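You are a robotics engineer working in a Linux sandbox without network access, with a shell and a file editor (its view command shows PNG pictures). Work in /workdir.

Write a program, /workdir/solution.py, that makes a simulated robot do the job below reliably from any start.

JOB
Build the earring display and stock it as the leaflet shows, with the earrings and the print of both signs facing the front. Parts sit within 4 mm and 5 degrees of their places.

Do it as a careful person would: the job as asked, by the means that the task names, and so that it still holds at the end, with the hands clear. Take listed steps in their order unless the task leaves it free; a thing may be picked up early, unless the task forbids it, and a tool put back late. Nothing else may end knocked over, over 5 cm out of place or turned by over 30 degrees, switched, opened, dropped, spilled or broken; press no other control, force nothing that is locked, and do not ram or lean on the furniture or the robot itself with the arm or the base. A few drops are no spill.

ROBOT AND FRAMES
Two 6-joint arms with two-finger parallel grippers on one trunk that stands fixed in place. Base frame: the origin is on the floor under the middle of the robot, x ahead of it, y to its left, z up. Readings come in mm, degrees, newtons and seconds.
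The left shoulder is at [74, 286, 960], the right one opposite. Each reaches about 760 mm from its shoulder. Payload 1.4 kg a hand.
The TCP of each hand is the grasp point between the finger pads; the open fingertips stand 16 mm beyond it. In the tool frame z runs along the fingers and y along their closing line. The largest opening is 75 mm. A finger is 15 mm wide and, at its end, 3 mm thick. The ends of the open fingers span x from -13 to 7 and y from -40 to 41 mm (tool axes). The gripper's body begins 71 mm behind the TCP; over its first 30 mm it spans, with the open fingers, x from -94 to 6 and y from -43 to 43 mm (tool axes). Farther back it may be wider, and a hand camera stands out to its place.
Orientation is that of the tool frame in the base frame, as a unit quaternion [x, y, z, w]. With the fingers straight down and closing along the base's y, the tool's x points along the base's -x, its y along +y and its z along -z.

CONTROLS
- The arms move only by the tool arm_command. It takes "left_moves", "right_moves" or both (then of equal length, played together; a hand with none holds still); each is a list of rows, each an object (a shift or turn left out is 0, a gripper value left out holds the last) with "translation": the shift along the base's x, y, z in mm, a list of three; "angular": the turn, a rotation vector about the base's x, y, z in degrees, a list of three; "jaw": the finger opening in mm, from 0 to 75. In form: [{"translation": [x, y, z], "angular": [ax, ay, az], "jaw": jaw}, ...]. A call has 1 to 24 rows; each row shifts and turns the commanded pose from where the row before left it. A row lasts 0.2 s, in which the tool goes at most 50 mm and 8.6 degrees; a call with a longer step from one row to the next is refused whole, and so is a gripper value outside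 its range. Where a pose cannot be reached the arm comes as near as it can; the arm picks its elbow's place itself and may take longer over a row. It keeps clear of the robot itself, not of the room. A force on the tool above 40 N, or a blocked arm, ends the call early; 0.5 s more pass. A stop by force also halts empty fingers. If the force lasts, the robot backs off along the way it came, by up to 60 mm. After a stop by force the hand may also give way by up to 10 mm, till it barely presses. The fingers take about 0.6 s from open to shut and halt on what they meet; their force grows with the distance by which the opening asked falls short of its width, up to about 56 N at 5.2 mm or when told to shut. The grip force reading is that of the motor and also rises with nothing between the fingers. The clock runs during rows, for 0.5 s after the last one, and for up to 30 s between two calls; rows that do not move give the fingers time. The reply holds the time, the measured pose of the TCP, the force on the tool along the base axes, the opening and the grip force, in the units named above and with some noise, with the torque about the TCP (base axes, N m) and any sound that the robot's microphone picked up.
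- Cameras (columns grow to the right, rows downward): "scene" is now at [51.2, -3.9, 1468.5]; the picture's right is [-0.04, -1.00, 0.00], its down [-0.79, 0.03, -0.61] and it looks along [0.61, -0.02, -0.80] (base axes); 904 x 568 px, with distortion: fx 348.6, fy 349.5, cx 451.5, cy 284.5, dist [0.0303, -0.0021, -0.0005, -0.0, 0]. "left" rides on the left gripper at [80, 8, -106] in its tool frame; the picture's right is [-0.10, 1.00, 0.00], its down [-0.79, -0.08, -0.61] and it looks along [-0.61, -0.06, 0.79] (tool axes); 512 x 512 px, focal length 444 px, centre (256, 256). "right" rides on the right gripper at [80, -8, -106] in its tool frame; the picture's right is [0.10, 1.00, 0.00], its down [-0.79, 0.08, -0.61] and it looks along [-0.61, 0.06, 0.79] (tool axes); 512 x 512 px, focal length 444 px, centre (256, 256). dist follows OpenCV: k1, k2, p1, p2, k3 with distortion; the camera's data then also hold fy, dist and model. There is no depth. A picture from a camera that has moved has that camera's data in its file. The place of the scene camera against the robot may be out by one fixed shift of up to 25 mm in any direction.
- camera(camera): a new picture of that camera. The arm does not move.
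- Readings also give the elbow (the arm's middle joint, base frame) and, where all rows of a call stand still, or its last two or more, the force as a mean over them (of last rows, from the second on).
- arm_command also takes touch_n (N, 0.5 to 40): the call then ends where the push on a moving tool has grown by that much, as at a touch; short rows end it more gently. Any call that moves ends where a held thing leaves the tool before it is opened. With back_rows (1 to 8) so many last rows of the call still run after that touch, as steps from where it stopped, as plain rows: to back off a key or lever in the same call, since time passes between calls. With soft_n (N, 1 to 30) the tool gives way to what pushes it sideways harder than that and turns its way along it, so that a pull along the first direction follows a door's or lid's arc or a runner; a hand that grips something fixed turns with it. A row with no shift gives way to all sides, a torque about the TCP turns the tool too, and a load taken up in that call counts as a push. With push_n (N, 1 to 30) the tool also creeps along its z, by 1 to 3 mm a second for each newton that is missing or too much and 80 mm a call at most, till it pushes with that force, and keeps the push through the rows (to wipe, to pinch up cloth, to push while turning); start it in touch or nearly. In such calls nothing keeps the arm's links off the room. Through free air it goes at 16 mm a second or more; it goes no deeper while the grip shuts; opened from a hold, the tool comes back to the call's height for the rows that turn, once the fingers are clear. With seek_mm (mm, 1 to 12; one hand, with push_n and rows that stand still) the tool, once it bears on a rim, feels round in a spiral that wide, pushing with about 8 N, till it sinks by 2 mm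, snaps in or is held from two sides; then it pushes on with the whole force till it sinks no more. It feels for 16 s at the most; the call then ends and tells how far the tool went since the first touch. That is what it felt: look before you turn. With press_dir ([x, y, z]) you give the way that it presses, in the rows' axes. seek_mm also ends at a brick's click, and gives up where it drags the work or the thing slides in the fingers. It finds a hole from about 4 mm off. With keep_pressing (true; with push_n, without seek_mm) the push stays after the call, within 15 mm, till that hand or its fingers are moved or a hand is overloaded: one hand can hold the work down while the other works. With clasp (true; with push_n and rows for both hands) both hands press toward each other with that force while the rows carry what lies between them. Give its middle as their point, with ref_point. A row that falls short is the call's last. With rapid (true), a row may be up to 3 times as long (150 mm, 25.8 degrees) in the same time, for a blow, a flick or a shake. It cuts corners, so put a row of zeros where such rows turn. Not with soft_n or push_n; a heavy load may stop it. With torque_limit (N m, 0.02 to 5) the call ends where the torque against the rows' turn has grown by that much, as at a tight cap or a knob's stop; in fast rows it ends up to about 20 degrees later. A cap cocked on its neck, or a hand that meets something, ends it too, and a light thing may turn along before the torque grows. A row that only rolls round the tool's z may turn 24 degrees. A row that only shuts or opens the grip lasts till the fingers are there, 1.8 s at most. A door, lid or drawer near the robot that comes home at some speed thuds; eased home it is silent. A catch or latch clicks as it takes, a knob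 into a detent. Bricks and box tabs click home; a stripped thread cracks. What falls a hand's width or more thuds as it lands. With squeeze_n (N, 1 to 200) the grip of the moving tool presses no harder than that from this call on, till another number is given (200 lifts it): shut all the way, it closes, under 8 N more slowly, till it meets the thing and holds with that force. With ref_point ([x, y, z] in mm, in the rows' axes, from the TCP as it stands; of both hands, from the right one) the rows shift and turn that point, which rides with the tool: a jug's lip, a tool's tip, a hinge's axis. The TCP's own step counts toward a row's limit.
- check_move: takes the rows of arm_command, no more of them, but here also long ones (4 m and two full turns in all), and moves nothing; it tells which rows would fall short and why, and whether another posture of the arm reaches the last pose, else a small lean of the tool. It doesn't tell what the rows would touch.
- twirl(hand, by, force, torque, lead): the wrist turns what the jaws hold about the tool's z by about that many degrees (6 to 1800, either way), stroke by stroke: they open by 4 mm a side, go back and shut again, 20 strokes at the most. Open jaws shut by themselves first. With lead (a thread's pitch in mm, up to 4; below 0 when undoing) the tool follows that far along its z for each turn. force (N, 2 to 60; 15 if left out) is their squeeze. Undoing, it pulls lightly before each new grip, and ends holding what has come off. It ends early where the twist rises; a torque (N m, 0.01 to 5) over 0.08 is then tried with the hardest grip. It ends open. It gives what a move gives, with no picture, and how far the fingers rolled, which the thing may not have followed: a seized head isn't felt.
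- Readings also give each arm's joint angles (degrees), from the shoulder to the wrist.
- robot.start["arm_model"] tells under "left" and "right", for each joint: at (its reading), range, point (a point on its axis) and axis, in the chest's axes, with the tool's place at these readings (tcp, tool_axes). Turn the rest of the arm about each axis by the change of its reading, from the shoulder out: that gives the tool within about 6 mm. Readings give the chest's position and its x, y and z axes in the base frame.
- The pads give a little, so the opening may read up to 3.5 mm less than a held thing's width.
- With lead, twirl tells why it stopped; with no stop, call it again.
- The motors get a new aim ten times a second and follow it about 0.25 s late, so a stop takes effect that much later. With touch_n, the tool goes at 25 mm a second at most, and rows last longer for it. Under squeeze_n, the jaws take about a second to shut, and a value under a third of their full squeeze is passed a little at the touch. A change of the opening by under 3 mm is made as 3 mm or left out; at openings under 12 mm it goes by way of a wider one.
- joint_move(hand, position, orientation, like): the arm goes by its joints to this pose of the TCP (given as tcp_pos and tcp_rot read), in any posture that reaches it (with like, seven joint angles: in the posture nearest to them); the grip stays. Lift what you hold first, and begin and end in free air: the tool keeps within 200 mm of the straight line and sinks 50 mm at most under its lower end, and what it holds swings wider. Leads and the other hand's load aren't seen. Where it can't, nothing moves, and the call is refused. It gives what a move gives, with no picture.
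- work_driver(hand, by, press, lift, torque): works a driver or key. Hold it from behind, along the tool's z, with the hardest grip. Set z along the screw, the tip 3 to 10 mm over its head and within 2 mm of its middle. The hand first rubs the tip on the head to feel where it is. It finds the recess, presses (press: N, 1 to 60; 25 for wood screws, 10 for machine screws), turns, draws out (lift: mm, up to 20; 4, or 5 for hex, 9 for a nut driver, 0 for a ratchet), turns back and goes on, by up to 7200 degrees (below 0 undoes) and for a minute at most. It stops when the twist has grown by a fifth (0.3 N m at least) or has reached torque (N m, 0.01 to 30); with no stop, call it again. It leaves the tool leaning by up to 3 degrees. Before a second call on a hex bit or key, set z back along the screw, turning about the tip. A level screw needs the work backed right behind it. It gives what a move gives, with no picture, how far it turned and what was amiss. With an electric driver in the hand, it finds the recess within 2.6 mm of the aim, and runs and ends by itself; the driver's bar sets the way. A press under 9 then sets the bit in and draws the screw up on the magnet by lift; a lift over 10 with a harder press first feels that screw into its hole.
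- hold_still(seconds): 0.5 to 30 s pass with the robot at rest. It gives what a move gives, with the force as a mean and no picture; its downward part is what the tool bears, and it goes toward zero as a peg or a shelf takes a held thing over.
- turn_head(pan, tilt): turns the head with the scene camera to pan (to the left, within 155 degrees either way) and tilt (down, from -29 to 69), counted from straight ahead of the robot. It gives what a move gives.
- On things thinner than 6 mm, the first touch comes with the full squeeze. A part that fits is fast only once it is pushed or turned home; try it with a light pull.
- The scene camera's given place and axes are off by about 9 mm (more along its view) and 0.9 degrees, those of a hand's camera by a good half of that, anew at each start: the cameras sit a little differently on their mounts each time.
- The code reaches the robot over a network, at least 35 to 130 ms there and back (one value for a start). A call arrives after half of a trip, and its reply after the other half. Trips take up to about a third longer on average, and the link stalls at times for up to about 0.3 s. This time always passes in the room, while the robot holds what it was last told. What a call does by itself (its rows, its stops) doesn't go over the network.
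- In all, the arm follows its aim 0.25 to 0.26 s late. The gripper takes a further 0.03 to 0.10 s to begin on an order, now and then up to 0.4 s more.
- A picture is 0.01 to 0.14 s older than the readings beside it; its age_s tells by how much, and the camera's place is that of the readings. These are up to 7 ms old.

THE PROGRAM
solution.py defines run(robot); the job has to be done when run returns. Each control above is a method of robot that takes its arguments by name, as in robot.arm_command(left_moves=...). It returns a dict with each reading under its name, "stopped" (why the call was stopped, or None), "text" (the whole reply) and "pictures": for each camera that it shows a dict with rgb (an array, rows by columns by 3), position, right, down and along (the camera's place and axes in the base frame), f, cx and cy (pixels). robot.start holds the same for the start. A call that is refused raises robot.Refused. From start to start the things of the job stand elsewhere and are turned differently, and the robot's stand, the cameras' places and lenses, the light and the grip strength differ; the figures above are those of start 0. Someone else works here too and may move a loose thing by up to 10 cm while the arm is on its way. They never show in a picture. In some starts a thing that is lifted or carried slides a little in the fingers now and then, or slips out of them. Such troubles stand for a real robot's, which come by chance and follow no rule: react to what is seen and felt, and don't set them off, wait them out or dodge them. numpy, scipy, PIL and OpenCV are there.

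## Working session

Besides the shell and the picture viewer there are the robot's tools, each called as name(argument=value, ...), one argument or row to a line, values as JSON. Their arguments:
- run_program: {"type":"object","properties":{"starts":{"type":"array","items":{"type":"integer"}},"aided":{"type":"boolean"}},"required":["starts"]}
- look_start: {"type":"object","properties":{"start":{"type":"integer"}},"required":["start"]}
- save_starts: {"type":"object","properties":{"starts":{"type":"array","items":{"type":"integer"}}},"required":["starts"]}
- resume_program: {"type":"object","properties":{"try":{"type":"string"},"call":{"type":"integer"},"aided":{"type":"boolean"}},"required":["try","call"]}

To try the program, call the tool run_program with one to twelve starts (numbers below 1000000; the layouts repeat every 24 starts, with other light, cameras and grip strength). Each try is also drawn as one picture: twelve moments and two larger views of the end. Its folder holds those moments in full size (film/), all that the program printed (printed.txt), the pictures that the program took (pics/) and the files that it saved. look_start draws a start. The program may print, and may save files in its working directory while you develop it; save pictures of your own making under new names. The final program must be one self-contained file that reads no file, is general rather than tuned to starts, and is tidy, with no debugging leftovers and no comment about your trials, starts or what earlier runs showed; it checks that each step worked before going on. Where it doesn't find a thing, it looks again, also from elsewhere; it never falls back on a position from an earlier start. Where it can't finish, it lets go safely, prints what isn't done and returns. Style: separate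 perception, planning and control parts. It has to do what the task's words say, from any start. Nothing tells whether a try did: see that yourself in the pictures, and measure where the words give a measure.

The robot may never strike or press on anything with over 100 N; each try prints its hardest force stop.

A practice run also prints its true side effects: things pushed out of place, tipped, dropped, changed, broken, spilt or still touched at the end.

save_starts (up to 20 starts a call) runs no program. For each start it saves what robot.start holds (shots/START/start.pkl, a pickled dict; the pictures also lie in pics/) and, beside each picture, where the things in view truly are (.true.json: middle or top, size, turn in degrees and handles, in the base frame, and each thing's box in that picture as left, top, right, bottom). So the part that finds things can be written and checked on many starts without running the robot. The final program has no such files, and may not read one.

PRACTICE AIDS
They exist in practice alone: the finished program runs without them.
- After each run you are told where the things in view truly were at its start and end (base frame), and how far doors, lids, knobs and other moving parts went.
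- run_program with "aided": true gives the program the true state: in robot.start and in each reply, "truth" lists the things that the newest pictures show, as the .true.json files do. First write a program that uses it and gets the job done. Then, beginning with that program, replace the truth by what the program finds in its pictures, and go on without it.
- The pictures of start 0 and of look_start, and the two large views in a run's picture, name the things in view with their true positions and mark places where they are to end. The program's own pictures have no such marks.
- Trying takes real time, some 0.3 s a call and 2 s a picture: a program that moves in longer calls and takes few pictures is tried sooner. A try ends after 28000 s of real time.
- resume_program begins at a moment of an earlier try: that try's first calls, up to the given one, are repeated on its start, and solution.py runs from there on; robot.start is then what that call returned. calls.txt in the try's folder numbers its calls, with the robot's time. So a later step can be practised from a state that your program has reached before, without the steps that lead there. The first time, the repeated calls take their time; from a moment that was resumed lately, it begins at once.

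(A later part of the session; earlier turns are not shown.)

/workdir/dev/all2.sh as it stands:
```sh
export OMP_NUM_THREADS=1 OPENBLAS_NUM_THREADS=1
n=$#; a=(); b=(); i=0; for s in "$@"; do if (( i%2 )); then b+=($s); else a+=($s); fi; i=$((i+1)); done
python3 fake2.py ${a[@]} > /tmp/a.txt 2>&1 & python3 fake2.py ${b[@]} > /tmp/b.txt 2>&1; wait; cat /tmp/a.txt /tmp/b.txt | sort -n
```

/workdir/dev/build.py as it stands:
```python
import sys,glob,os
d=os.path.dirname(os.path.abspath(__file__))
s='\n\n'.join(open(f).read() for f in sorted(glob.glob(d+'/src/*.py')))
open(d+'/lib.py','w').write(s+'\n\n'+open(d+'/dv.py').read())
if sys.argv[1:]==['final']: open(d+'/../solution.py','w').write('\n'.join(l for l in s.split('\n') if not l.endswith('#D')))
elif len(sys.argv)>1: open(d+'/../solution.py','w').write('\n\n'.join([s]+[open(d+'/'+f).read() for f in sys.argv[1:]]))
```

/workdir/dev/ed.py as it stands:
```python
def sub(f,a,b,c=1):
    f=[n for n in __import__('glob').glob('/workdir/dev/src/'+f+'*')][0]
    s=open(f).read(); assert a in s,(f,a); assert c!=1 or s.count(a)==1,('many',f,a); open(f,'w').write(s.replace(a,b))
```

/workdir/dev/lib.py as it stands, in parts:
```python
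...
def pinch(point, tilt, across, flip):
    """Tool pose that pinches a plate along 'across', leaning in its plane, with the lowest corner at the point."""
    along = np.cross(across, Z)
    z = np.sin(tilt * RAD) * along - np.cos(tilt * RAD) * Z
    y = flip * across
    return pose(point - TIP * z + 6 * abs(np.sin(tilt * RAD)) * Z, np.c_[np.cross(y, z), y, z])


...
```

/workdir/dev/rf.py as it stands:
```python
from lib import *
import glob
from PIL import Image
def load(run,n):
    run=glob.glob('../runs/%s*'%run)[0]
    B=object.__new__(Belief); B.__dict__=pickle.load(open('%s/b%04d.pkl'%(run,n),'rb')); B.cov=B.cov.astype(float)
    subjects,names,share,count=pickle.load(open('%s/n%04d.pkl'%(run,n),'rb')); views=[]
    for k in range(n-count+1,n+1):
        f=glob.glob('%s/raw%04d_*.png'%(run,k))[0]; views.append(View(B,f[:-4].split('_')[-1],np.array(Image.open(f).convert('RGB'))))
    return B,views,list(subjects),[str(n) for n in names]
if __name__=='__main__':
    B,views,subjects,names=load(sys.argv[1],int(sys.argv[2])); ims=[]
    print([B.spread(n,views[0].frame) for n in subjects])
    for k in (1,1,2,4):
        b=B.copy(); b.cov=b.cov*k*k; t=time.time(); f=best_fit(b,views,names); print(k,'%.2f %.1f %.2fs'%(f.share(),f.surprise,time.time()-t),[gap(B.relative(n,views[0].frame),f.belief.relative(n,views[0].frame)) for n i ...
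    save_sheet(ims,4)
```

```bash
cd /workdir/dev; python3 - <<'E'
from ed import sub
sub('f_p', """        grips = [(pinch(np.array([x, 0, shape.size[2] - bite]), tilt, Y, flip), abs(x) / reach + abs(tilt) / 15)
                 for x in offsets for tilt in range(-56, 57, 8) for flip in (1, -1)]""",
"""        grips = [(pinch(np.array([x, 0, shape.size[2] - bite]), tilt, Y, flip), abs(x) / reach + abs(tilt) / 15)
                 for x in offsets for tilt in range(-56, 57, 4 if kind == 'header' else 8) for flip in (1, -1)]""")
E
python3 build.py; timeout 560 bash all2.sh 1:11 0:11 17:11 1:12 1 0 17 1:13
```

```text
0 [415 -25 -99] PARK RIMr32 si:l6 si:l4 sh:l4 sh:l5 sh:l7 ca:r4 ca:r5 ca:r3 ca:r5 ca:r2 Dca:r1 ca:r3 pr:r3 he:r8 PUSHr13 Sca:l2 Sca:r2 Sca:r2 Sca:r2 Sca:l2 Sca:l2 t87
0:11 moved shelf 2 [ -5. -64.] [400 -25 -90] PARK RIMr32 si:l6 si:l4 sh:l4 sh:l4 sh:l5 ca:r4 ca:r5 ca:r3 ca:r4 ca:r2 Dca:r1 ca:r3 pr:r3 he:r7 PUSHr15 Sca:l2 Sca:r2 Sca:r2 Sca:r2 Sca:r2 Sca:l2 t77
1 [430 -55 -87] PARK RIMr32 si:l4 si:l3 sh:l4 sh:l5 sh:r6 ca:r5 ca:r5 ca:r3 ca:r4 ca:r3 Dca:r2 ca:r2 pr:r3 he:r10 PUSHr20 Sca:r2 Sca:r2 Sca:r2 Sca:r2 Sca:r2 Sca:r2 t63
1:11 moved shelf 2 [50. 27.] [430 -55 -90] PARK RIMr32 si:l4 si:l3 sh:l4 sh:l5 sh:r6 ca:r5 ca:r5 ca:r3 ca:r4 ca:r4 Dca:r2 ca:r2 pr:r2 he:r10 PUSHr22 Sca:r2 Sca:r2 Sca:r2 Sca:r2 Sca:r2 Sca:r2 t65
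1:12 moved base [-47.  39.] [430 -55 -90] PARK RIMr28 si:l4 si:l3 sh:l4 sh:l5 sh:r5 ca:r4 ca:r5 ca:r3 ca:r4 ca:r4 Dca:r2 ca:r2 pr:r3 he:r8 PUSHr20 Sca:r2 Sca:r2 Sca:r2 Sca:r2 Sca:r2 Sca:r2 t68
1:13 moved shelf 3 [-20. -46.] [445 -70 -90] PARK RIMr32 si:l4 si:l3 sh:l5 sh:l5 sh:r6 ca:r5 ca:r5 ca:r3 Dca:r2 ca:r7 ca:r2 ca:r3 pr:r3 he:r12 LIMITr-0 PUSHr22 Sca:r2 Sca:r2 Sca:r2 Sca:r2 Sca:r2 Sca:r2 t67
17 [445 -40 -90] PARK RIMl9 RIMl33 RIMl8 si:l8 si:l6 sh:l5 sh:l6 sh:l8 ca:r5 ca:r6 ca:r4 ca:r6 ca:r4 Dca:r1 ca:r3 pr:r3 he:r8 PUSHr18 Sca:r2 Sca:r2 Sca:r2 Sca:r2 Sca:r2 Sca:r2 t66
17:11 moved shelf 2 [49. 83.] [445 -25 -93] PARK RIMl9 RIMl38 si:l7 si:l6 FAIL no grip on the shelf 2 is in reach t17
```

```bash
cd /workdir/dev; python3 build.py dv.py rec.py; python3 -c "import ast;ast.parse(open('../solution.py').read())"; cp -r src src_040
```

```text
(no output)
```

run_program(
  starts=[25,34,41,5],
  aided=true,
)

```text
start 25: the program ran to its end; ended at 367 s after 253 calls; force stops 0; side effects: none; picture: runs/040_start25/film.png
truly, at the start (base frame, mm): display base middle [640.0, -36.0, 750.0], turned -109.0 degrees; stepped side middle [654.0, 284.0, 851.0], turned -70.0 degrees; stepped side middle [681.0, 209.0, 851.0], turned -70.0 degrees; display shelf middle [441.0, 259.0, 746.0], turned -92.0 degrees; display shelf middle [513.0, 332.0, 746.0], turned 84.0 degrees; display shelf middle [423.0, -11.0, 746.0], turned -82.0 degrees; pink earring card middle [541.0, -329.0, 774.0], turned -88.0 degrees; teal earring card middle [469.0, -244.0, 774.0], turned -88.0 degrees; white earring card middle [544.0, -416.0, 774.0], turned -88.0 degrees; pink earring card middle [474.0, -418.0, 774.0], turned -88.0 degrees; teal earring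 card middle [539.0, -242.0, 774.0], turned -88.0 degrees; white earring card middle [471.0, -331.0, 774.0], turned -88.0 degrees; header sign middle [683.0, -325.0, 766.0], turned -88.0 degrees; price sign middle [613.0, -327.0, 765.0], turned -88.0 degrees; candle lid middle [500.0, 485.0, 748.0], turned -90.0 degrees; floor fan vanes middle [537.0, -716.0, 990.0], turned to 0.0 degrees (shut 0.0, open 180.0)
truly, at the end (base frame, mm): display base middle [428.0, -59.0, 750.0], turned -87.0 degrees; stepped side middle [441.0, 27.0, 855.0], turned -87.0 degrees; stepped side middle [449.0, -143.0, 855.0], turned -87.0 degrees; display shelf middle [435.0, -58.0, 828.0], turned -87.0 degrees; display shelf middle [393.0, -61.0, 786.0], turned -87.0 degrees; display shelf middle [422.0, -350.0, 746.0], turned 92.0 degrees; pink earring card middle [541.0, -329.0, 774.0], turned -88.0 degrees; teal earring card middle [469.0, -244.0, 774.0], turned -88.0 degrees; white earring card middle [544.0, -416.0, 774.0], turned -88.0 degrees; pink earring card middle [474.0, -418.0, 774.0], turned -88.0 degrees; teal earring card middle [539.0, -242.0, 774.0], turned -88.0 degrees; white earring card middle [471.0, -331.0, 774.0], turned -88.0 degrees; header sign middle [683.0, -325.0, 766.0], turned -88.0 degrees; price sign middle [613.0, -327.0, 765.0], turned -88.0 degrees; candle lid middle [500.0, 485.0, 748.0], turned -90.0 degrees; candle lid middle [500.0, 570.0, 748.0], turned -90.0 degrees
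truly, parts that move: floor fan vanes turns from 0 (shut) to 180 (open) degrees: 0 at the start, 0 to 0 on the way, 0 at the end
Trying again: no grip on the shelf 1 is in reach.
Trying again: no grip on the shelf 1 is in reach.
Trying again: no grip on the shelf 1 is in reach.
Trying again: no grip on the shelf 1 is in reach.
Giving up: no grip on the shelf 1 is in reach.  Not done: shelf 1, card 1, card 2, card 3, card 4, card 5, card 6, price, header, card rest, upright cards.

start 34: the program ran to its end; ended at 1695 s after 1135 calls; force stops 0; side effects: none; picture: runs/040_start34/film.png
truly, at the start (base frame, mm): display base middle [549.0, 95.0, 750.0], turned -82.0 degrees; stepped side middle [666.0, 392.0, 851.0], turned -104.0 degrees; stepped side middle [647.0, 315.0, 851.0], turned -104.0 degrees; display shelf middle [394.0, 329.0, 746.0], turned -92.0 degrees; display shelf middle [455.0, 407.0, 746.0], turned -93.0 degrees; display shelf middle [380.0, 85.0, 746.0], turned -92.0 degrees; pink earring card middle [497.0, -190.0, 774.0], turned -89.0 degrees; teal earring card middle [425.0, -105.0, 774.0], turned -89.0 degrees; white earring card middle [499.0, -277.0, 774.0], turned -89.0 degrees; pink earring card middle [429.0, -279.0, 774.0], turned -89.0 degrees; teal earring card middle [495.0, -104.0, 774.0], turned -89.0 degrees; white earring card middle [427.0, -192.0, 774.0], turned -89.0 degrees; header sign middle [638.0, -187.0, 766.0], turned -89.0 degrees; price sign middle [568.0, -189.0, 765.0], turned -89.0 degrees; floor fan vanes middle [487.0, -566.0, 990.0], turned to 0.0 degrees (shut 0.0, open 180.0); card rest middle [533.0, -190.0, 749.0], turned -89.0 degrees
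truly, at the end (base frame, mm): display base middle [371.0, 79.0, 750.0], turned -91.0 degrees; stepped side middle [389.0, 164.0, 855.0], turned -91.0 degrees; stepped side middle [387.0, -6.0, 855.0], turned -91.0 degrees; display shelf middle [420.0, 78.0, 870.0], turned 89.0 degrees; display shelf middle [378.0, 79.0, 828.0], turned 90.0 degrees; display shelf middle [336.0, 79.0, 786.0], turned -91.0 degrees; pink earring card middle [333.0, 116.0, 813.0], turned -91.0 degrees; teal earring card middle [418.0, 116.0, 897.0], turned -91.0 degrees; white earring card middle [375.0, 116.0, 855.0], turned -90.0 degrees; pink earring card middle [376.0, 41.0, 855.0], turned -90.0 degrees; teal earring card middle [334.0, 42.0, 813.0], turned -91.0 degrees; white earring card middle [418.0, 40.0, 897.0], turned -91.0 degrees; header sign middle [450.0, 77.0, 958.0], turned -91.0 degrees; price sign middle [291.0, 81.0, 769.0], turned -91.0 degrees; floor fan vanes middle [487.0, -566.0, 990.0], turned to 0.0 degrees (shut 0.0, open 180.0); candle lid middle [450.0, 635.0, 748.0], turned -90.0 degrees
truly, parts that move: floor fan vanes turns from 0 (shut) to 180 (open) degrees: 0 at the start, 0 to 0 on the way, 0 at the end
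Trying again: a pose is out of reach.
Trying again: a pose is out of reach.
Trying again: a pose is out of reach.
Trying again: the price is not seen over its place.
Trying again: a pose is out of reach.

start 41: the program ran to its end; ended at 292 s after 204 calls; force stops 0; side effects: none; picture: runs/040_start41/film.png
truly, at the start (base frame, mm): display base middle [644.0, 19.0, 750.0], turned -173.0 degrees; stepped side middle [771.0, 293.0, 851.0], turned -85.0 degrees; stepped side middle [779.0, 213.0, 851.0], turned -85.0 degrees; display shelf middle [429.0, 273.0, 746.0], turned 82.0 degrees; display shelf middle [544.0, 294.0, 746.0], turned -95.0 degrees; display shelf middle [439.0, -33.0, 746.0], turned 111.0 degrees; pink earring card middle [499.0, -290.0, 774.0], turned -88.0 degrees; teal earring card middle [425.0, -206.0, 774.0], turned -88.0 degrees; white earring card middle [502.0, -377.0, 774.0], turned -88.0 degrees; pink earring card middle [432.0, -380.0, 774.0], turned -88.0 degrees; teal earring card middle [495.0, -203.0, 774.0], turned -88.0 degrees; white earring card middle [429.0, -293.0, 774.0], turned -88.0 degrees; header sign middle [640.0, -284.0, 766.0], turned -88.0 degrees; price sign middle [570.0, -287.0, 765.0], turned -88.0 degrees; candle lid middle [500.0, 535.0, 748.0], turned -90.0 degrees; floor fan vanes middle [537.0, -666.0, 990.0], turned to 0.0 degrees (shut 0.0, open 180.0)
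truly, at the end (base frame, mm): display base middle [420.0, -19.0, 750.0], turned -89.0 degrees; stepped side middle [771.0, 293.0, 851.0], turned -85.0 degrees; stepped side middle [779.0, 213.0, 851.0], turned -85.0 degrees; display shelf middle [429.0, 273.0, 746.0], turned 82.0 degrees; display shelf middle [533.0, 296.0, 746.0], turned -101.0 degrees; display shelf middle [490.0, 378.0, 746.0], turned -89.0 degrees; pink earring card middle [499.0, -290.0, 774.0], turned -88.0 degrees; teal earring card middle [425.0, -206.0, 774.0], turned -88.0 degrees; white earring card middle [502.0, -377.0, 774.0], turned -88.0 degrees; pink earring card middle [432.0, -380.0, 774.0], turned -88.0 degrees; teal earring card middle [495.0, -203.0, 774.0], turned -88.0 degrees; white earring card middle [429.0, -293.0, 774.0], turned -88.0 degrees; header sign middle [640.0, -284.0, 766.0], turned -88.0 degrees; price sign middle [570.0, -287.0, 765.0], turned -88.0 degrees; card rest middle [535.0, -289.0, 749.0], turned -88.0 degrees; candle lid middle [500.0, 535.0, 748.0], turned -90.0 degrees
truly, parts that move: floor fan vanes turns from 0 (shut) to 180 (open) degrees: 0 at the start, 0 to 0 on the way, 0 at the end
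Trying again: the left camera does not find the base.
Trying again: the side 2 is not where it was.
Trying again: the side 2 is not where it was.
Trying again: the side 2 is not where it was.
Trying again: no grip on the side 2 is in reach.
Giving up: no grip on the side 2 is in reach.  Not done: side 1, side 2, shelf 1, shelf 2, shelf 3, card 1, card 2, card 3, card 4, card 5, card 6, price, header, card rest, upright cards.

start 5: the program ran to its end; ended at 1551 s after 1134 calls; force stops 0; side effects: none; picture: runs/040_start5/film.png
truly, at the start (base frame, mm): display base middle [607.0, 66.0, 750.0], turned 180.0 degrees; stepped side middle [606.0, 314.0, 851.0], turned -75.0 degrees; stepped side middle [626.0, 237.0, 851.0], turned -75.0 degrees; display shelf middle [372.0, 290.0, 746.0], turned -91.0 degrees; display shelf middle [444.0, 155.0, 746.0], turned -89.0 degrees; display shelf middle [359.0, 6.0, 746.0], turned 78.0 degrees; pink earring card middle [519.0, -259.0, 774.0], turned -99.0 degrees; teal earring card middle [464.0, -162.0, 774.0], turned -99.0 degrees; white earring card middle [505.0, -345.0, 774.0], turned -99.0 degrees; pink earring card middle [436.0, -334.0, 774.0], turned -99.0 degrees; teal earring card middle [533.0, -173.0, 774.0], turned -99.0 degrees; white earring card middle [450.0, -248.0, 774.0], turned -99.0 degrees; header sign middle [659.0, -282.0, 766.0], turned -99.0 degrees; price sign middle [590.0, -271.0, 765.0], turned -99.0 degrees; floor fan vanes middle [487.0, -666.0, 990.0], turned to 0.0 degrees (shut 0.0, open 180.0); slotted rest middle [616.0, 275.0, 747.0], turned -75.0 degrees
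truly, at the end (base frame, mm): display base middle [405.0, 45.0, 750.0], turned -91.0 degrees; stepped side middle [422.0, 130.0, 855.0], turned -91.0 degrees; stepped side middle [420.0, -40.0, 855.0], turned -91.0 degrees; display shelf middle [412.0, 45.0, 828.0], turned 89.0 degrees; display shelf middle [369.0, 46.0, 786.0], turned -90.0 degrees; display shelf middle [453.0, 45.0, 870.0], turned -91.0 degrees; pink earring card middle [367.0, 83.0, 813.0], turned -90.0 degrees; teal earring card middle [452.0, 82.0, 897.0], turned -91.0 degrees; white earring card middle [409.0, 82.0, 855.0], turned -91.0 degrees; pink earring card middle [410.0, 8.0, 855.0], turned -91.0 degrees; teal earring card middle [367.0, 9.0, 813.0], turned -90.0 degrees; white earring card middle [451.0, 7.0, 897.0], turned -91.0 degrees; header sign middle [483.0, 44.0, 958.0], turned -91.0 degrees; price sign middle [324.0, 47.0, 769.0], turned -91.0 degrees; candle lid middle [450.0, 535.0, 748.0], turned -90.0 degrees; candle lid middle [450.0, 620.0, 748.0], turned -90.0 degrees
truly, parts that move: floor fan vanes turns from 0 (shut) to 180 (open) degrees: 0 at the start, 0 to 0 on the way, 0 at the end
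Trying again: the shelf 1 is not where it was.
```

```bash
cd /workdir/runs; ls | tail -5; grep -v '^[0-9]*     ' 040_start25/say.txt | cut -c1-200 | tail -50; echo; cut -c1-200 040_start41/say.txt | tail -70
```

```text
039_start22
040_start25
040_start34
040_start41
040_start5
   search card rest 0.66 [ 586. -321.  -89.]
   search side rest 0.71 [677. 257. -70.]
   search base 0.79 [ 648.  -26. -109.]
   search shelf 1 0.78 [432.  -1.  98.]
   search shelf 2 0.78 [450. 268.  88.]
   search shelf 3 0.76 [522. 341.  84.]
12 calibrated left [0.3,-0.3,-0.6,-2.,-0.8,0.9] [0.4,-1.6,7.3,-0.2,-0.3,0.1]
21 calibrated right [-1.,1.,-1.4,2.7,-1.9,-1.6] [-1.1,1.3,5.6,0.5,-0.,0.3]
22 WORKPLACE [640.8,-47.7,-110.5] [430.,-70.,-90.] 31
22 PARK shelf 1 [425.1,-17.8,96.7] [410.,-365.,-90.] right 2.21
32 close 64.00 [-0.3,-1.7,-0.3,0.2,-0.3,0.2]
36 held 35.50 [-2.5,0.1,-0.4,0.,-0.4,-0.1]
44 RIM right 31 31 [101.8,8.2,25.7] [0.,0.6,-0.8] 200
54    rim [-0.1,-1.5,0.5,0.1,0.3,-0.2]
58    slide [-42.5,7.7,1.9] lag [-8.5,-1.,1.] F 17.00 slip [-1.,-2.3,-1.] 26.60
61    slide [-39.8,0.1,1.] lag [-6.,-1.7,-0.7] F 19.06 slip [0.1,-2.2,-1.3] 26.60
64    slide [-37.4,-0.6,-0.6] lag [-3.1,-0.4,-0.9] F 20.56 slip [-0.,-2.3,-1.3] 26.60
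67    slide [-38.1,-5.,8.1] lag [-0.9,-1.9,2.] F 21.33 slip [-0.1,-2.3,-1.5] 26.60
70    slide [-29.7,-15.6,24.5] lag [-1.6,-0.2,2.9] F 21.71 slip [0.3,-2.6,-0.5] 26.60
73    slide [-32.4,-7.5,16.5] lag [0.9,-1.3,3.2] F 22.44 slip [-0.,-2.5,-0.6] 26.60
76    slide [-5.5,-1.9,4.7] lag [4.2,-0.5,-1.3] F 22.66 slip [0.1,-1.4,-0.7] 26.60
78 INSTALL side 2 left 4.16 1 [0.,12.,67.7] [-0.,0.9,-0.5]
88 close 38.00 [-0.9,0.5,-0.7,0.2,0.,0.]
92 held 5.50 [-2.3,-0.,-0.8,-0.1,-0.8,0.1]
115 INSTALL side 1 left 2.95 1 [0.,15.4,70.3] [-0.,0.6,-0.8]
123 close 38.00 [1.4,-0.4,-0.7,0.,0.5,0.2]
127 held 5.50 [-1.,-0.1,-1.8,0.,0.5,-0.1]
151 INSTALL shelf 3 left 4.43 -1 [-4.1,0.,18.1] [0.3,0.,-1.]
161 close 64.00 [-0.5,-0.6,-0.9,0.3,0.,-0.]
165 held 35.10 [-0.3,0.2,-0.1,0.1,0.1,0.3]
197 INSTALL shelf 2 left 5.19 -1 [-6.1,0.,18.1] [0.4,0.,-0.9]
205 close 64.00 [1.2,0.5,0.2,-0.,0.2,0.1]
209 held 35.10 [1.4,-0.1,0.2,0.,0.3,0.]
Trying again: no grip on the shelf 1 is in reach.
Trying again: no grip on the shelf 1 is in reach.
Trying again: no grip on the shelf 1 is in reach.
Trying again: no grip on the shelf 1 is in reach.
Giving up: no grip on the shelf 1 is in reach.  Not done: shelf 1, card 1, card 2, card 3, card 4, card 5, card 6, price, header, card rest, upright cards.
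end t=367

   search card rest 0.64 [ 532. -297.  -89.]
   search side rest 0.71 [782. 245. -86.]
   search base 0.80 [ 645.   11. -174.]
   search shelf 1 0.75 [433. 268.  81.]
   search shelf 2 0.77 [549. 288.  85.]
   search shelf 3 0.76 [440. -39. 111.]
12   look 0.18 s4.0 card rest=0.08/57 side rest=0.23/21 base=0.19/164 shelf 1=0.00/0 shelf 2=0.10/47 shelf 3=0.00/0 BAD
Trying again: the left camera does not find the base.
23 calibrated left [-0.1,-0.7,-1.2,-4.4,-2.9,0.9] [5.3,0.7,-0.9,0.1,-0.7,0.2]
32 calibrated right [-1.3,-0.,-1.,-0.5,-0.3,-1.2] [6.,1.9,-8.,-0.2,0.2,0.2]
33 WORKPLACE [659.,6.5,-174.8] [430.,-25.,-90.] 49
33 PARK shelf 3 [451.8,-41.,109.9] [515.,370.,-90.] left 4.56
42 close 64.00 [1.,-0.6,-0.1,-0.2,0.,0.3]
46 held 35.10 [-0.1,0.1,-0.4,0.,-0.2,0.3]
54 RIM left 9 49 [103.6,-17.8,24.9] [-0.1,0.6,-0.8] 20
65    rim [-7.5,2.2,-5.3,-0.6,-0.4,0.6]
76    rim [-8.8,5.7,-9.9,-0.8,-1.1,0.5]
85    rim [-0.3,-1.4,-0.,-0.4,-0.1,0.3]
89    slide [-39.7,7.2,0.2] lag [-7.2,4.,-0.5] F 17.00 slip [-0.4,0.2,0.5] 28.20
92    slide [-29.8,7.4,-0.5] lag [-5.6,3.9,-1.8] F 18.95 slip [-0.,0.2,0.1] 28.20
95    slide [-5.6,3.9,-1.8] lag [-4.4,2.,-1.6] F 20.55 slip [0.1,-0.4,0.3] 28.20
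98    slide [-4.4,2.,-1.6] lag [-4.2,2.4,-1.5] F 21.80 slip [-0.,0.,0.3] 28.20
100 RIM left 42 42 [101.8,-17.8,25.7] [0.,0.6,-0.8] 200
111    rim [-6.8,2.2,-8.3,-0.2,-0.5,0.2]
119    rim [0.8,-2.4,0.9,-0.,0.,0.1]
123    slide [-34.1,6.8,-1.3] lag [-5.7,4.4,-5.6] F 17.00 slip [-0.4,0.1,0.6] 26.40
126    slide [-35.8,9.,-5.6] lag [-4.2,5.7,-4.8] F 18.66 slip [0.1,-0.2,0.6] 26.40
129    slide [-14.3,-0.8,24.6] lag [0.8,3.4,3.3] F 20.21 slip [-0.1,-0.2,0.2] 26.70
132    slide [-11.7,-4.8,40.] lag [-2.3,1.8,7.7] F 20.78 slip [-0.2,-0.,-0.1] 26.70
135    slide [-12.4,-4.7,37.1] lag [-2.4,-0.1,4.7] F 22.73 slip [0.,-0.1,0.] 26.70
138    slide [-12.4,-6.6,34.] lag [-0.,-0.2,3.4] F 23.00 slip [0.1,0.1,-0.] 26.70
141    slide [-12.6,-8.3,40.1] lag [-2.8,0.6,5.6] F 23.00 slip [-0.,-1.4,0.3] 26.70
144    slide [-12.8,-5.9,34.9] lag [-3.9,1.3,7.1] F 23.00 slip [-0.,-0.8,0.6] 26.70
147    slide [-32.8,-3.6,8.1] lag [3.5,8.7,3.2] F 23.00 slip [0.2,-1.3,0.9] 26.40
150    slide [-11.,6.3,3.7] lag [-3.3,3.4,-0.1] F 22.12 slip [0.,-1.5,0.6] 26.40
152 INSTALL side 2 left 8.12 -1 [0.,-29.6,60.8] [-0.,0.9,-0.4]
163 close 34.00 [-1.7,0.9,-5.3,0.,-0.4,-0.3]
165   look 0.32 s5.0 side 2=0.44/84 BAD
Trying again: the side 2 is not where it was.
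168 INSTALL side 2 left 8.95 -1 [0.,-29.6,60.8] [-0.,0.9,-0.4]
181 close 30.00 [-2.6,0.6,-6.1,0.1,-0.3,-0.]
183   look 0.29 s4.9 side 2=0.28/48 BAD
Trying again: the side 2 is not where it was.
186 INSTALL side 2 left 9.46 -1 [0.,-29.6,60.8] [-0.,0.9,-0.4]
197 close 30.00 [8.1,2.1,-6.4,-0.7,1.1,0.2]
199   look 0.29 s4.2 side 2=0.35/82 BAD
Trying again: the side 2 is not where it was.
   search shelf 2 0.78 [560. 282.  77.]
Trying again: no grip on the side 2 is in reach.
Giving up: no grip on the side 2 is in reach.  Not done: side 1, side 2, shelf 1, shelf 2, shelf 3, card 1, card 2, card 3, card 4, card 5, card 6, price, header, card rest, upright cards.
end t=292
```

```bash
cd /workdir/runs; for d in 040*; do echo $d; ls -l --time-style=full-iso $d | sort -k7 | awk '{print $7,$9}' | sed -n '2p;$p'; done; ls 040_start41 | grep fit | tr '\n' ' '; cat ../dev/t7.py
```

```text
040_start25
00:00:00.000000000 calls.txt
14:42:54.679598585 film
040_start34
00:00:00.000000000 calls.txt
15:13:55.687677079 film
040_start41
00:00:00.000000000 calls.txt
14:39:31.371590010 film
040_start5
00:00:00.000000000 calls.txt
15:11:25.883670761 film
fit0012.jpg fit0023.jpg fit0032.jpg fit0037.jpg fit0039.jpg fit0042.jpg fit0046.jpg fit0054.jpg fit0058.jpg fit0060.jpg fit0065.jpg fit0067.jpg fit0069.jpg fit0076.jpg fit0078.jpg fit0080.jpg fit0085.jpg fit0089.jpg fit0092.jpg fit0095.jpg fit0098.jpg fit0102.jpg fit0104.jpg fit0111.jpg fit0113.jpg fit0115.jpg fit0119.jpg fit0123.jpg fit0126.jpg fit0129.jpg fit0132.jpg fit0135.jpg fit0138.jpg fit0141.jpg fit0144.jpg fit0147.jpg fit0150.jpg fit0155.jpg fit0158.jpg fit0163.jpg fit0165.jpg fit0172.jpg fit0176.jpg fit0181.jpg fit0183.jpg fit0189.jpg fit0192.jpg fit0197.jpg fit0199.jpg from lib import *
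d,bench=pickle.load(open('/tmp/fail%s.pkl'%sys.argv[1],'rb')); B=object.__new__(Belief); B.__dict__=d
for n in B.things():
    if B.parent[n]=='table': print(n,B.spot(n))
name=sys.argv[2]; seat=[s for s in seats_in_order(B,dict(zip(CARDS,'teal white pink teal pink white'.split()))) if s.name==name][0]
poses,costs=grips_for(seat.kind); th=thickness_of(name)
for h in HANDS:
  sp=Space(B,h,bench.fence,ignore=[name],alone=True); f=awkwardness(sp,th,fetching(B,name,poses),costs)
  for seat.end in (-1,1):
    c=awkwardness(sp,th,delivering(seat.goals(B),poses),costs*0); print(h,seat.end,np.isfinite(f).sum(),np.isfinite(c).sum(),(f+c).min())
    if np.isfinite(f).any() and len(poses)<40:
      for k in range(len(poses)):
        st=fetching(B,name,poses)+delivering(seat.goals(B),poses)
        print('   ',poses[k][:3,3].round(),poses[k][:3,2].round(1),[int(sp.reach(t[k])) for t,_ in st],[int(sp.clearance(joints_for(h,t[k:k+1]),th+p)[0]) for t,p in st])
```

```bash
cd /workdir/dev; cat src/c_belief.py; cat src/e_survey.py
```

```text
# ======================================================================================
# Perception: what is believed about the robot and the things
# ======================================================================================

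JOINT_OFFSET_SPREAD = np.array([.9, .9, 1.4, 2.2, 1.8, 2.3])
TOOL_SPREAD = np.array([1.3, 1.3, 1.3, .25, .25, .25])
MOUNT_SPREAD = np.array([4, 4, 4, .3, .3, .3])
BACKLASH = np.array([.1, 0, 0, 0, .05, .05])
PLAY = np.array([.13, .07, .07, .15, .15, .2])
FLEX = np.array([.06, .06, .08, .5, .5, .5]) / 1000
FORCE_SPREAD = np.array([1.2, 1.2, 2.5])
SCENE_SPREAD = np.array([12, 12, 14, .7, .7, .7])
BENCH_HEIGHT, BENCH_SPREAD = 740., 6.


def lying(place, yaw):
    """Spread of a thing that lies flat on the table."""
    return np.array([place, place, .03, .01, .01, yaw])


# How much each kind of part moves in its seat when the display is touched.
SHIFTINESS = {'base': lying(.15, .05), 'side': [.15, .3, .05, .05, .5, .1], 'shelf': [.4, .4, .1, .02, .05, .15],
              'card': [.2, .1, .05, .7, .05, .1], 'price': [.1, .1, .05, .3, .05, .1],
              'header': [.5, .3, .1, .5, .05, .1]}


class Belief:
    """A tree of poses with one joint Gaussian error (an extended Kalman filter).

    The six numbers of '<hand> arm' are the offsets of its joint readings.  '<hand>' is the
    tool, whose own small error fades as the arm moves, and '<hand> camera' rides on it.
    """

    def __init__(self):
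        self.parent, self.local, self.rows = {}, {}, {}
        self.cov = np.zeros((0, 0))
        self.read, self.offset, self.lost_motion, self.opening = {}, {}, {}, {}
        self.put('table', None, shift(z=BENCH_HEIGHT), [0, 0, BENCH_SPREAD, 0, 0, 0])
        self.put('head', None, np.eye(4), np.zeros(6))
        self.put('scene camera', 'head', np.eye(4), SCENE_SPREAD)
        for hand in HANDS:
            self.offset[hand], self.lost_motion[hand] = np.zeros(6), np.zeros(6)
            self.put(f'{hand} arm', None, np.eye(4), JOINT_OFFSET_SPREAD)
            self.put(hand, f'{hand} arm', np.eye(4), TOOL_SPREAD)
            self.put(f'{hand} camera', hand, MOUNT[hand], MOUNT_SPREAD)

    def copy(self):
        twin = object.__new__(Belief)
        twin.__dict__ = {key: value.copy() for key, value in self.__dict__.items()}
        return twin

    def adopt(self, other):
        self.__dict__ = other.__dict__

    def things(self):
        return [name for name in self.parent if kind_of(name) in SHAPES]

    def riders(self, name):
        """Everything that stands in, or is held by, the named thing or hand."""
        direct = [other for other in self.things() if self.parent[other] == name]
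        return direct + [rider for other in direct for rider in self.riders(other)]

    def family(self, name):
        """The thing that stands on the table or is in a hand, with all that rides on it."""
        while self.parent[name] not in ('table', *HANDS):
            name = self.parent[name]
        return [name] + self.riders(name)

    def within_fingers(self, name):
        """A thing that is in a hand has to reach up to its fingertips."""
        hand = self.parent[name]
        return hand not in HANDS or shape_of(name).distance(carry(self.relative(hand, name), TIP * Z[None]))[0] < 2

    def true_joints(self, hand):
        q = self.read[hand]
        return q + self.offset[hand] + sag(hand, q) + self.lost_motion[hand]

    def as_read(self, hand, q):
        return q - self.offset[hand] - sag(hand, q)

    def world(self, name):
        if name.endswith(' arm'):
            return tool_pose(name[:-4], self.true_joints(name[:-4]))
        parent = self.parent[name]
        return self.world(parent) @ self.local[name] if parent else self.local[name]

    def spot(self, name):
        return spot_of(self.world(name))

    def on_table(self, spots):
        return flat(spots, self.local['table'][2, 3])

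    def relative(self, name, frame):
        return inverse(self.world(frame)) @ self.world(name)

    def sensitivity(self, name, frame=None):
        """How the pose, absolute or against a frame, changes with the whole state."""
        if frame:
            return self.sensitivity(name) - transfer(self.relative(name, frame)) @ self.sensitivity(frame)
        parent = self.parent[name]
        J = transfer(self.local[name]) @ self.sensitivity(parent) if parent else np.zeros((6, len(self.cov)))
        J[:, self.rows[name]] = jacobian(name[:-4], self.true_joints(name[:-4])) if name.endswith(' arm') \
            else np.eye(6)
        return J

    def spread(self, name, frame=None):
        J = self.sensitivity(name, frame)
        return np.sqrt(np.einsum('ij,jk,ik->i', J, self.cov, J).clip(0))

    def put(self, name, parent, local, spread):
        """Sets a pose afresh, forgetting what was known of it."""
        if name not in self.rows:
            self.rows[name] = slice(len(self.cov), len(self.cov) + 6)
            self.cov = np.pad(self.cov, (0, 6))
        self.parent[name], self.local[name] = parent, local
        self.cov[self.rows[name]] = self.cov[:, self.rows[name]] = 0
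        self.loosen(name, spread)

    def loosen(self, name, spread, about=(0, 0, 0)):
        """Allows for a thing having shifted, and turned about a point of its own."""
        root = transfer(inverse(pose(about))) * spread
        self.cov[self.rows[name], self.rows[name]] += root @ root.T

    def allow_slip(self, name, amount):
        """Allows for a held thing having slid and turned between the pads."""
        across = X if kind_of(name) == 'side' else Y
        self.loosen(name, amount * np.r_[.6 - .55 * across, .1 + 1.2 * across], inverse(self.local[name])[:3, 3])

    def allow_slide(self, name, way):
        """Allows for a held thing having slid down between the pads by some such way."""
        self.loosen_together({name: np.r_[way * self.world(name)[2, :3], 0, 0, 0]})

    def loosen_together(self, changes):
        """Allows for several things having made these changes in step."""
        change = np.zeros(len(self.cov))
        for name, own in changes.items():
            change[self.rows[name]] = own
        self.cov += np.outer(change, change)

    def strain(self, hand, point):
        """Allows for the arm having bent under a change of the force at a point."""
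        bending = FLEX[:, None] * leverage(hand, self.true_joints(hand), point)[:, :3] * FORCE_SPREAD
        self.loosen_joints(hand, np.c_[bending, np.diag(PLAY)])
        self.loosen(hand, .3 * TOOL_SPREAD)

    def loosen_joints(self, hand, changes):
        root = jacobian(hand, self.true_joints(hand)) @ changes
        self.cov[self.rows[hand], self.rows[hand]] += root @ root.T

    def hand_over(self, name, parent):
        """Hangs a thing on another parent without moving it."""
        F = np.eye(len(self.cov))
        F[self.rows[name]] = self.sensitivity(name, parent)
        self.local[name], self.parent[name] = self.relative(name, parent), parent
        self.cov = F @ self.cov @ F.T

    def moved(self, name, spot):
        """The belief as it would be with a thing lying elsewhere."""
        twin = self.copy()
        twin.parent[name], twin.local[name] = 'table', flat(spot)
        return twin

    def slid(self, name, way):
        """The belief as it would be with a held thing lower down between the pads."""
        twin = self.copy()
        twin.local[name] = self.local[name] @ pose(-way * self.world(name)[2, :3])
        return twin

    def swap_ends(self, name):
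        """Calls the other end of a symmetrical thing its right one."""
        signs = np.ones(len(self.cov))
        signs[self.rows[name]] = -1, -1, 1, -1, -1, 1
        self.local[name], self.cov = self.local[name] @ turn(Z, 180), self.cov * np.outer(signs, signs)

    def set_joints(self, hand, q):
        step = q - self.read.get(hand, q)
        self.read[hand] = q
        self.lost_motion[hand] = np.clip(self.lost_motion[hand] - step, -BACKLASH, BACKLASH)
        moved = max(0, length(step) - .1)
        keep = np.exp(-moved / 40 - .03 * min(moved, 1))
        self.local[hand] = nudge(keep * gap(np.eye(4), self.local[hand]))
        self.cov[self.rows[hand]] *= keep
        self.cov[:, self.rows[hand]] *= keep
        self.loosen(hand, TOOL_SPREAD * np.sqrt(1 - keep ** 2))
        self.loosen_joints(hand, np.diag(keep * np.minimum(np.abs(step), PLAY)))

    def changed(self, change):
        twin = self.copy()
        for name, rows in self.rows.items():
            if name.endswith(' arm'):
                twin.offset[name[:-4]] = self.offset[name[:-4]] + change[rows]
            elif np.abs(change[rows]).max() > 1e-6:
                twin.local[name] = self.local[name] @ nudge(change[rows])
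        return twin

    def cov_root(self):
        values, vectors = np.linalg.eigh(self.cov)
        return (vectors * np.sqrt(values.clip(0)))[:, values > 1e-7]

    def sighted(self, name, place, camera, spread=0):
        """Takes in that a camera sees a thing at a place on the table; that place shares in the camera's error."""
        self.put(name, 'table', place, lying(100, 20) + spread)
        eye = self.relative(camera, name)[:3, 3]
        J = self.sensitivity(name, camera)
        self.take_in(np.vstack([J[:2] - np.outer(eye[:2] / eye[2], J[2]), J[5]]), np.zeros(3), (3, 3, 1.4))

    def take_in(self, J, surprise, spread):
        """Takes in measurements that change by J with the state and are off what was believed by a surprise."""
        gain = np.linalg.solve(J @ self.cov @ J.T + np.diag(np.square(spread)), J @ self.cov).T
        self.cov = self.cov - gain @ J @ self.cov
        self.adopt(self.changed(gain @ surprise))
# ======================================================================================
# Perception: surveying the table with the scene camera
# ======================================================================================

GRAIN = 2.
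MAP_CORNER, MAP_SHAPE = np.array([900., 700.]), (350, 700)
LOOSE_THINGS = ['card rest', 'side rest', 'base', *SHELVES]
ASLANT = np.array([0, 0, 2.5, 3, 1.5, 0])


def map_places(cells):
    return MAP_CORNER - GRAIN * cells


def map_cells(points):
    return (MAP_CORNER - points[..., :2]) / GRAIN


def whole_cells(points):
    return map_cells(np.array(points)).astype(int).clip(0, np.subtract(MAP_SHAPE, 1))


def play_in_rest(name):
    return np.array([.3, .6, .1, .1, .6, .2] if kind_of(name) == 'side' else [.6, .3, .1, 1.5, .1, .4])


def loose_shelves(belief):
    """The shelves that lie about, the uppermost first."""
    return sorted([name for name in SHELVES if belief.parent.get(name) == 'table'],
                  key=lambda name: not raised(belief, name))


def raised(belief, name):
    return belief.local[name][2, 3] > SHAPES['shelf'].size[2] / 3


def buried(belief, name):
    return any(raised(belief, other) and apart(name, belief.spot(name), other, belief.spot(other)) < 0
               for other in loose_shelves(belief) if other != name)


def stencil(kind):
    """A filter that answers to a thing seen from above: to its dark slots, or to a rest's dark outline."""
    shape = SHAPES[kind]
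    steps = GRAIN * np.arange(-(length(shape.size) // (2 * GRAIN) + 8), length(shape.size) // (2 * GRAIN) + 9)

    def box(x, y, width, depth, grown=0):
        across, along = (np.clip((size / 2 + grown - np.abs(steps + middle)) / GRAIN + .5, 0, 1)
                         for middle, size in ((x, width), (y, depth)))
        return np.outer(across, along)

    whole = (0, 0, *shape.size[:2])
    if kind in SLOTS:
        dark = sum(box(*slot) / np.sqrt(box(*slot).sum()) for slot in SLOTS[kind])
        light = box(*whole, -3) - sum(box(*slot, 4) for slot in SLOTS[kind]).clip(0, 1)
        return (dark / dark.sum() - 1.5 * light / light.sum()).astype(np.float32)
    dark, light = box(*whole) - box(*whole, -10), box(*whole, 12) - box(*whole)
    return (dark / dark.sum() - light / light.sum()).astype(np.float32)


class Survey:
    """One picture of the scene camera, and a map of the table made from it."""

    def __init__(self, belief, picture):
        self.belief = belief
        head = pose(picture['position'], np.c_[picture['right'], picture['down'], picture['along']])
        head[:3, :3] = Rotation.from_matrix(head[:3, :3]).as_matrix()
        belief.loosen('scene camera', SCENE_SPREAD * min(.3, .05 + length(gap(belief.local['head'], head)[3:]) / 60))
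        belief.local['head'] = head
        focal, centre, rgb = picture['f'], (picture['cx'], picture['cy']), np.ascontiguousarray(picture['rgb'])
        lens, plain = (np.array([[focal, 0, centre[0]], [0, fy, centre[1]], [0, 0, 1]])
                       for fy in (picture.get('fy', focal), focal))
        rgb = cv2.undistort(rgb, lens, np.array(picture.get('dist', np.zeros(5)), float), None, plain)
        self.view = View(belief, 'scene', rgb, focal, centre, rgb.shape[1::-1])

    def colours_at(self, points):
        return sample(self.view.image, self.view.project(carry(inverse(self.belief.world(self.view.frame)), points)))

    def from_above(self, height):
        """The logarithm of each colour, mapped for a plane at a height over the table."""
        places = map_places(np.moveaxis(np.indices(MAP_SHAPE), 0, -1))
        level = np.full(MAP_SHAPE, self.belief.world('table')[2, 3] + height)
        return np.log(15 + self.colours_at(np.dstack([places, level])))

    def proposals(self, kind, count, height=0):
        """The spots that look most like a kind of thing that lies at a height over the table."""
        light = self.from_above(height + SHAPES[kind].size[2] * (1 if kind in SLOTS else .5))[..., 1]
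        if kind in SLOTS:
            feature = cv2.morphologyEx(light, cv2.MORPH_BLACKHAT, np.ones((7, 7), np.uint8)).clip(0, .35)
        else:
            feature = (np.percentile(light, 75) - light).clip(.35, .9).astype(np.float32)
        pattern = cv2.GaussianBlur(stencil(kind), (0, 0), .8)
        yaws = np.arange(0, 360 if kind == 'base' else 180, 2.5)
        middle = (len(pattern) - 1) / 2
        turned = (cv2.warpAffine(pattern, cv2.getRotationMatrix2D((middle, middle), yaw, 1), pattern.shape)
                  for yaw in yaws)
        scores = np.array([cv2.filter2D(feature, -1, kernel, borderType=cv2.BORDER_REPLICATE) for kernel in turned])
        best, spots = scores.max(0), []
        for _ in range(count):
            cell = np.array(np.unravel_index(best.argmax(), MAP_SHAPE))
            spots.append(np.r_[map_places(cell), yaws[scores[:, cell[0], cell[1]].argmax()]])
            cv2.circle(best, cell[::-1].tolist(), 12, -9., -1)
        return spots

    def fit(self, belief, name):
        names = belief.family(name)
        return Fit(belief, lambda guess: dots_of_things(guess, [self.view], names))

    def in_place(self, name):
        """Whether a thing still is about where it was last seen."""
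        trial = self.belief.copy()
        trial.loosen(name, lying(2, .7))
        return self.fit(trial, name).share() > .45

    def guesses(self, name, spot):
        """Beliefs with a thing at a spot, each way round that looks alike from above."""
        for spin in {'shelf': [0], 'card rest': [0, 90, 180, 270]}.get(kind_of(name), [0, 180]):
            guess = self.belief.copy()
            guess.sighted(name, flat(spot + (0, 0, spin)), self.view.frame)
            guess.loosen(name, lying(6, 3) * (kind_of(name) not in SLOTS))
            for part, rest, place in SUPPLY:
                if rest == name and name not in self.belief.parent:
                    guess.put(part, rest, place, play_in_rest(part))
            yield guess

    def search(self, name, others):
        """Looks for a thing all over the table, where none of the others is."""
        belief, fits = self.belief, []
        if name in belief.parent and belief.riders(name):
            fits += [self.fit(loosened(belief, [name], freedom), name) for freedom in (8, 25)]
        spots = [spot for spot in self.proposals(kind_of(name), 20)
                 if all(apart(name, spot, other, belief.spot(other)) > -8 for other in others)]
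        for spot in spots[:12]:
            if all(fit.share() < .58 for fit in fits):
                fits += [self.fit(guess, name) for guess in self.guesses(name, spot)]
        return self.take_best(name, fits, .48)

    def search_on_shelves(self, name):
        """Looks for a fallen shelf on top of the loose ones, where it may lie aslant."""
        belief, height, fits = self.belief, SHAPES['shelf'].size[2], []
        below = [(other, belief.spot(other)) for other in loose_shelves(belief)]
        for spot in self.proposals('shelf', 10, height):
            overlaps = any(apart(name, spot, *other) < 0 for other in below)
            if overlaps and all(abs(wrap(spot[2] - there[2], 180)) > 4 or apart(name, spot, other, there) > -26
                                for other, there in below):
                guess = belief.copy()
                guess.sighted(name, flat(spot, height), self.view.frame, ASLANT)
                fits.append(self.fit(guess, name))
        return self.take_best(name, fits, .52)

    def take_best(self, name, fits, least):
        best = max(fits, key=Fit.share, default=None)
        self.note(name, best, fits) #D
        if best is None or best.share() < least:
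            return False
        self.belief.adopt(best.belief)
        self.belief.loosen(name, lying(2, .7))
        return True

    def locate(self):
        """Brings the places of all that lies on the table up to date, and tells what was not found."""
        belief = self.belief
        lying_about = [name for name in LOOSE_THINGS if belief.parent.get(name, 'table') == 'table']
        fallen = [name for name in SHELVES if name in belief.local and name not in belief.parent]
        found = [name for name in lying_about
                 if name in belief.parent and (buried(belief, name) or self.in_place(name))]
        for name in fallen + lying_about:
            if name not in found and (self.search(name, found) or name in fallen and self.search_on_shelves(name)):
                found.append(name)
        missing = [name for name in lying_about if name not in found]
        if fallen and fallen[0] in found and len(missing) == 1 and missing[0] in SHELVES:
            self.stack(fallen[0], missing.pop())
        return missing

    def stack(self, upper, lower):
        """A shelf that is not to be seen since another one fell lies under that one."""
        spot = self.belief.spot(upper)
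        self.belief.put(lower, 'table', flat(spot), lying(10, 6))
        self.belief.local[upper] = flat(spot, SHAPES['shelf'].size[2])
        self.belief.loosen(upper, lying(6, 0) + 2 * ASLANT)

    def card_colours(self):
        """The two greenest cards are teal, the two reddest pink."""
        face = grid(np.arange(-22, 23, 4), (-1,), np.arange(24, 57, 4))
        colours = self.colours_at(np.array([carry(self.belief.world(card), face) for card in CARDS]))
        redness = np.median(np.log((colours[..., 0] + 15) / (colours[..., 1] + 15)), axis=1)
        return {CARDS[k]: ('teal', 'white', 'pink')[rank // 2] for rank, k in enumerate(redness.argsort())}

    def covered_by(self, name):
        """The cells of the map that a thing hides or shades."""
        eye, top = self.belief.world(self.view.frame)[:3, 3], self.belief.world('table')[2, 3]
        corners = carry(self.belief.world(name), grid(*(shape_of(name).bounds + np.outer((-1, 1), (15, 25, 0))).T))
        cells = map_cells(eye + (corners - eye) * (eye[2] - top) / (eye[2] - corners[:, 2:]))
        outline = cv2.convexHull(cells[:, ::-1].astype(np.int32))
        return cv2.fillConvexPoly(np.zeros(MAP_SHAPE, np.uint8), outline, 1) > 0

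    def bench(self):
        belief, logs = self.belief, self.from_above(0)
        points = np.vstack([carry(belief.world(name), grid(*shape_of(name).bounds.T)) for name in belief.things()])
        (front, right, _), (back, left, _) = points.min(0), points.max(0)
        (first_row, first), (_, last) = whole_cells([[front + 15, left], [front, right]])
        # The light drops most at the lower rim of the table's front edge.
        light = np.median(logs.mean(2)[first_row:, first:last], axis=1)
        edge = map_places(first_row + 3 + (light[:-6] - light[6:]).argmax())[0] + 12
        smooth = cv2.GaussianBlur(logs, (0, 0), 1)
        busy = np.hypot(*np.gradient(smooth, axis=(0, 1))).max(2) > .045
        for name in belief.things():
            busy &= ~self.covered_by(name)
        (far_row, beside), (near_row, _) = whole_cells([[back - 30, left + 25], [edge + 15, 0]])
        left += 25 + GRAIN * np.argmax(np.r_[busy[far_row:near_row, beside::-1].sum(0) > 3, True])
        return Bench(min(edge, front), back, left, right, belief.world('table')[2, 3], busy)


class Bench:
    """The patch of table that the job's things take up.  All that lies beyond it is to be left alone."""

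    def __init__(self, front, back, left, right, top, busy):
        self.front, self.back, self.left, self.right = front, back, left, right
        self.free = GRAIN * cv2.distanceTransform((~busy).astype(np.uint8), cv2.DIST_L2, 3)
        self.fence = Shape([((back + 25, -2000, 0), (2000, 2000, 2000)), ((290, -2000, 0), (2000, right - 105, 1300)),
                            ((330, self.left, 0), (2000, 2000, top + 90))], [])

    def beyond_front(self, points):
        return self.front - points[..., 0]

    def room(self, points):
        """How far points are from the end of the bare table."""
        rows, columns = np.moveaxis(whole_cells(points), -1, 0)
        return np.min([self.free[rows, columns] - 2, -self.beyond_front(points), self.back - points[..., 0],
                       self.left - points[..., 1], points[..., 1] - self.right], axis=0)
```

```bash
cd /workdir/dev; cat bn.py; ls ../runs/040_start25 | tail -30 | tr '\n' ' '; ls ../runs/040_start25 | grep '^b' | tail -3; cat fake2.py
```

```text
from lib import *
import rf,glob
from PIL import Image
def survey_of(run,n_b,n_scene):
    run_dir=glob.glob('../runs/%s*'%run)[0]
    B=object.__new__(Belief); B.__dict__=pickle.load(open('%s/b%04d.pkl'%(run_dir,n_b),'rb')); B.cov=B.cov.astype(float)
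    log=pickle.load(open(run_dir+'/log.pkl','rb'))
    r=[x for x in log if x[0]==n_scene][0][3]; p=dict(r['pictures']['scene']); p['rgb']=np.array(Image.open('%s/raw%04d_scene.png'%(run_dir,n_scene)).convert('RGB'))
    return B,Survey(B,p)
def draw_bench(B,S,bench,path=None,spots=(),name='shelf 1'):
    im=(np.exp(S.from_above(0))-15).clip(0,255).astype(np.uint8).copy()
    im[bench.free<1]=(255,0,0)
    def poly(n,sp,c):
        pts=map_cells(carry(flat(sp),shape_of(n).footprint())); cv2.polylines(im,[cv2.convexHull(pts[:,::-1].astype(np.int32))],True,c,1)
    for n in B.things():
        if B.parent[n]=='table': poly(n,B.spot(n),(0,255,0))
    if path is not None:
        for sp in path[::-6]: poly('base',sp,(0,0,255))
    for sp in spots: poly(name,sp,(255,255,0))
    for y in (bench.left,bench.right): cv2.line(im,(int((700-y)/2),0),(int((700-y)/2),349),(255,0,255),1)
    cv2.line(im,(0,int((900-bench.front)/2)),(699,int((900-bench.front)/2)),(255,0,255),1)
    return im
if __name__=='__main__':
    B,S=survey_of('038_start25',21,4); bench=S.bench(); print(bench.front,bench.left,bench.right)
    path=slide_path(B,bench,np.array([415.,-55,-90]))
    Image.fromarray(cv2.resize(draw_bench(B,S,bench,path),None,fx=2,fy=2)).save('bench25.png')
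raw0200_left.png raw0203_left.png raw0205_left.png raw0209_left.png raw0212_left.png raw0213_right.png raw0215_left.png raw0216_right.png raw0218_left.png raw0219_right.png raw0221_left.png raw0222_right.png raw0224_left.png raw0225_right.png raw0227_left.png raw0228_right.png raw0230_left.png raw0231_right.png raw0233_left.png raw0234_right.png raw0236_left.png raw0237_right.png raw0241_left.png raw0242_right.png raw0247_scene.png raw0249_scene.png raw0251_scene.png raw0253_scene.png say.txt solution.py b0234.pkl
b0237.pkl
b0242.pkl
# kinematic dry run on the real surveys; ARGS: layout[:seed] ...
import sys
args=sys.argv[1:]; sys.argv=sys.argv[:1]
from fake import *
import bn, fake
SV=pickle.load(open('surveys.pkl','rb'))
def make2(s,seed):
    g=np.random.default_rng(seed); B,S=bn.survey_of(*SV[s][seed%len(SV[s])-1]); rig=object.__new__(Rig); rig.belief=B; rig.robot=FakeRobot(); rig.grip_force={h:0. for h in HANDS}; rig.tool_reading={}
    bench=S.bench(); col=S.card_colours()
    for h in HANDS: B.opening[h]=75; B.read[h]=B.as_read(h,PARKED[h]); rig.tool_reading[h]=np.eye(4)
    if seed:
        d=np.r_[g.normal(0,7),g.normal(0,5),0]; bench.front+=d[0]+g.normal(0,2)
        for n in B.things():
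            if B.parent[n]=='table': B.local[n]=pose(d)@B.local[n]
    if seed>=10:
        n=g.choice(['base']+SHELVES)
        for _ in range(300):
            a=g.uniform(0,7); sp=B.spot(n)+np.r_[g.uniform(50,100)*np.array([np.cos(a),np.sin(a)]),0]
            if bench.room(carry(flat(sp),shape_of(n).footprint(25))).min()>0 and all(apart(n,sp,o,B.spot(o))>5 for o in LOOSE_THINGS if o!=n): LOG.append('moved %s %s'%(n,(sp-B.spot(n))[:2].round())); B.local[n]=flat(sp); break
    rig.arms={h:Arm(rig,h) for h in HANDS}
    job=object.__new__(Job); job.rig=rig; job.belief=B; job.hands=Hands(rig); job.sliding=Sliding(job.hands); job.bench=bench; job.hands.fence=bench.fence; job.drawn=False; job.rest_home=None
    return job,col,g
for a in args:
    s,seed=[int(x) for x in (a+':0').split(':')[:2]]
    LOG.clear(); t=time.time(); job,col,g=make2(s,seed); B=job.belief
    try:
        job.place_base(seats_in_order(B,col))
        if seed: B.local['base']=flat(B.spot('base')+g.normal(0,1,3)*(6,5,2)+(3,0,0)); job.workplace=B.spot('base')
        job.seats=seats_in_order(B,col)
        for seat in job.seats: job.install(seat)
        job.return_rest(); job.leaning_cards()
        for c in CARDS: B.local[c]=upright(B,c,6)
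        for c in CARDS: job.stand_up(c)
        for h in HANDS: job.hands.park(h)
    except Setback as e: LOG.append('FAIL '+str(e)); pickle.dump((B.__dict__,job.bench),open('/tmp/fail%d_%d.pkl'%(s,seed),'wb'))
    print(a,' '.join(LOG),'t%.0f'%(time.time()-t),flush=True)
```

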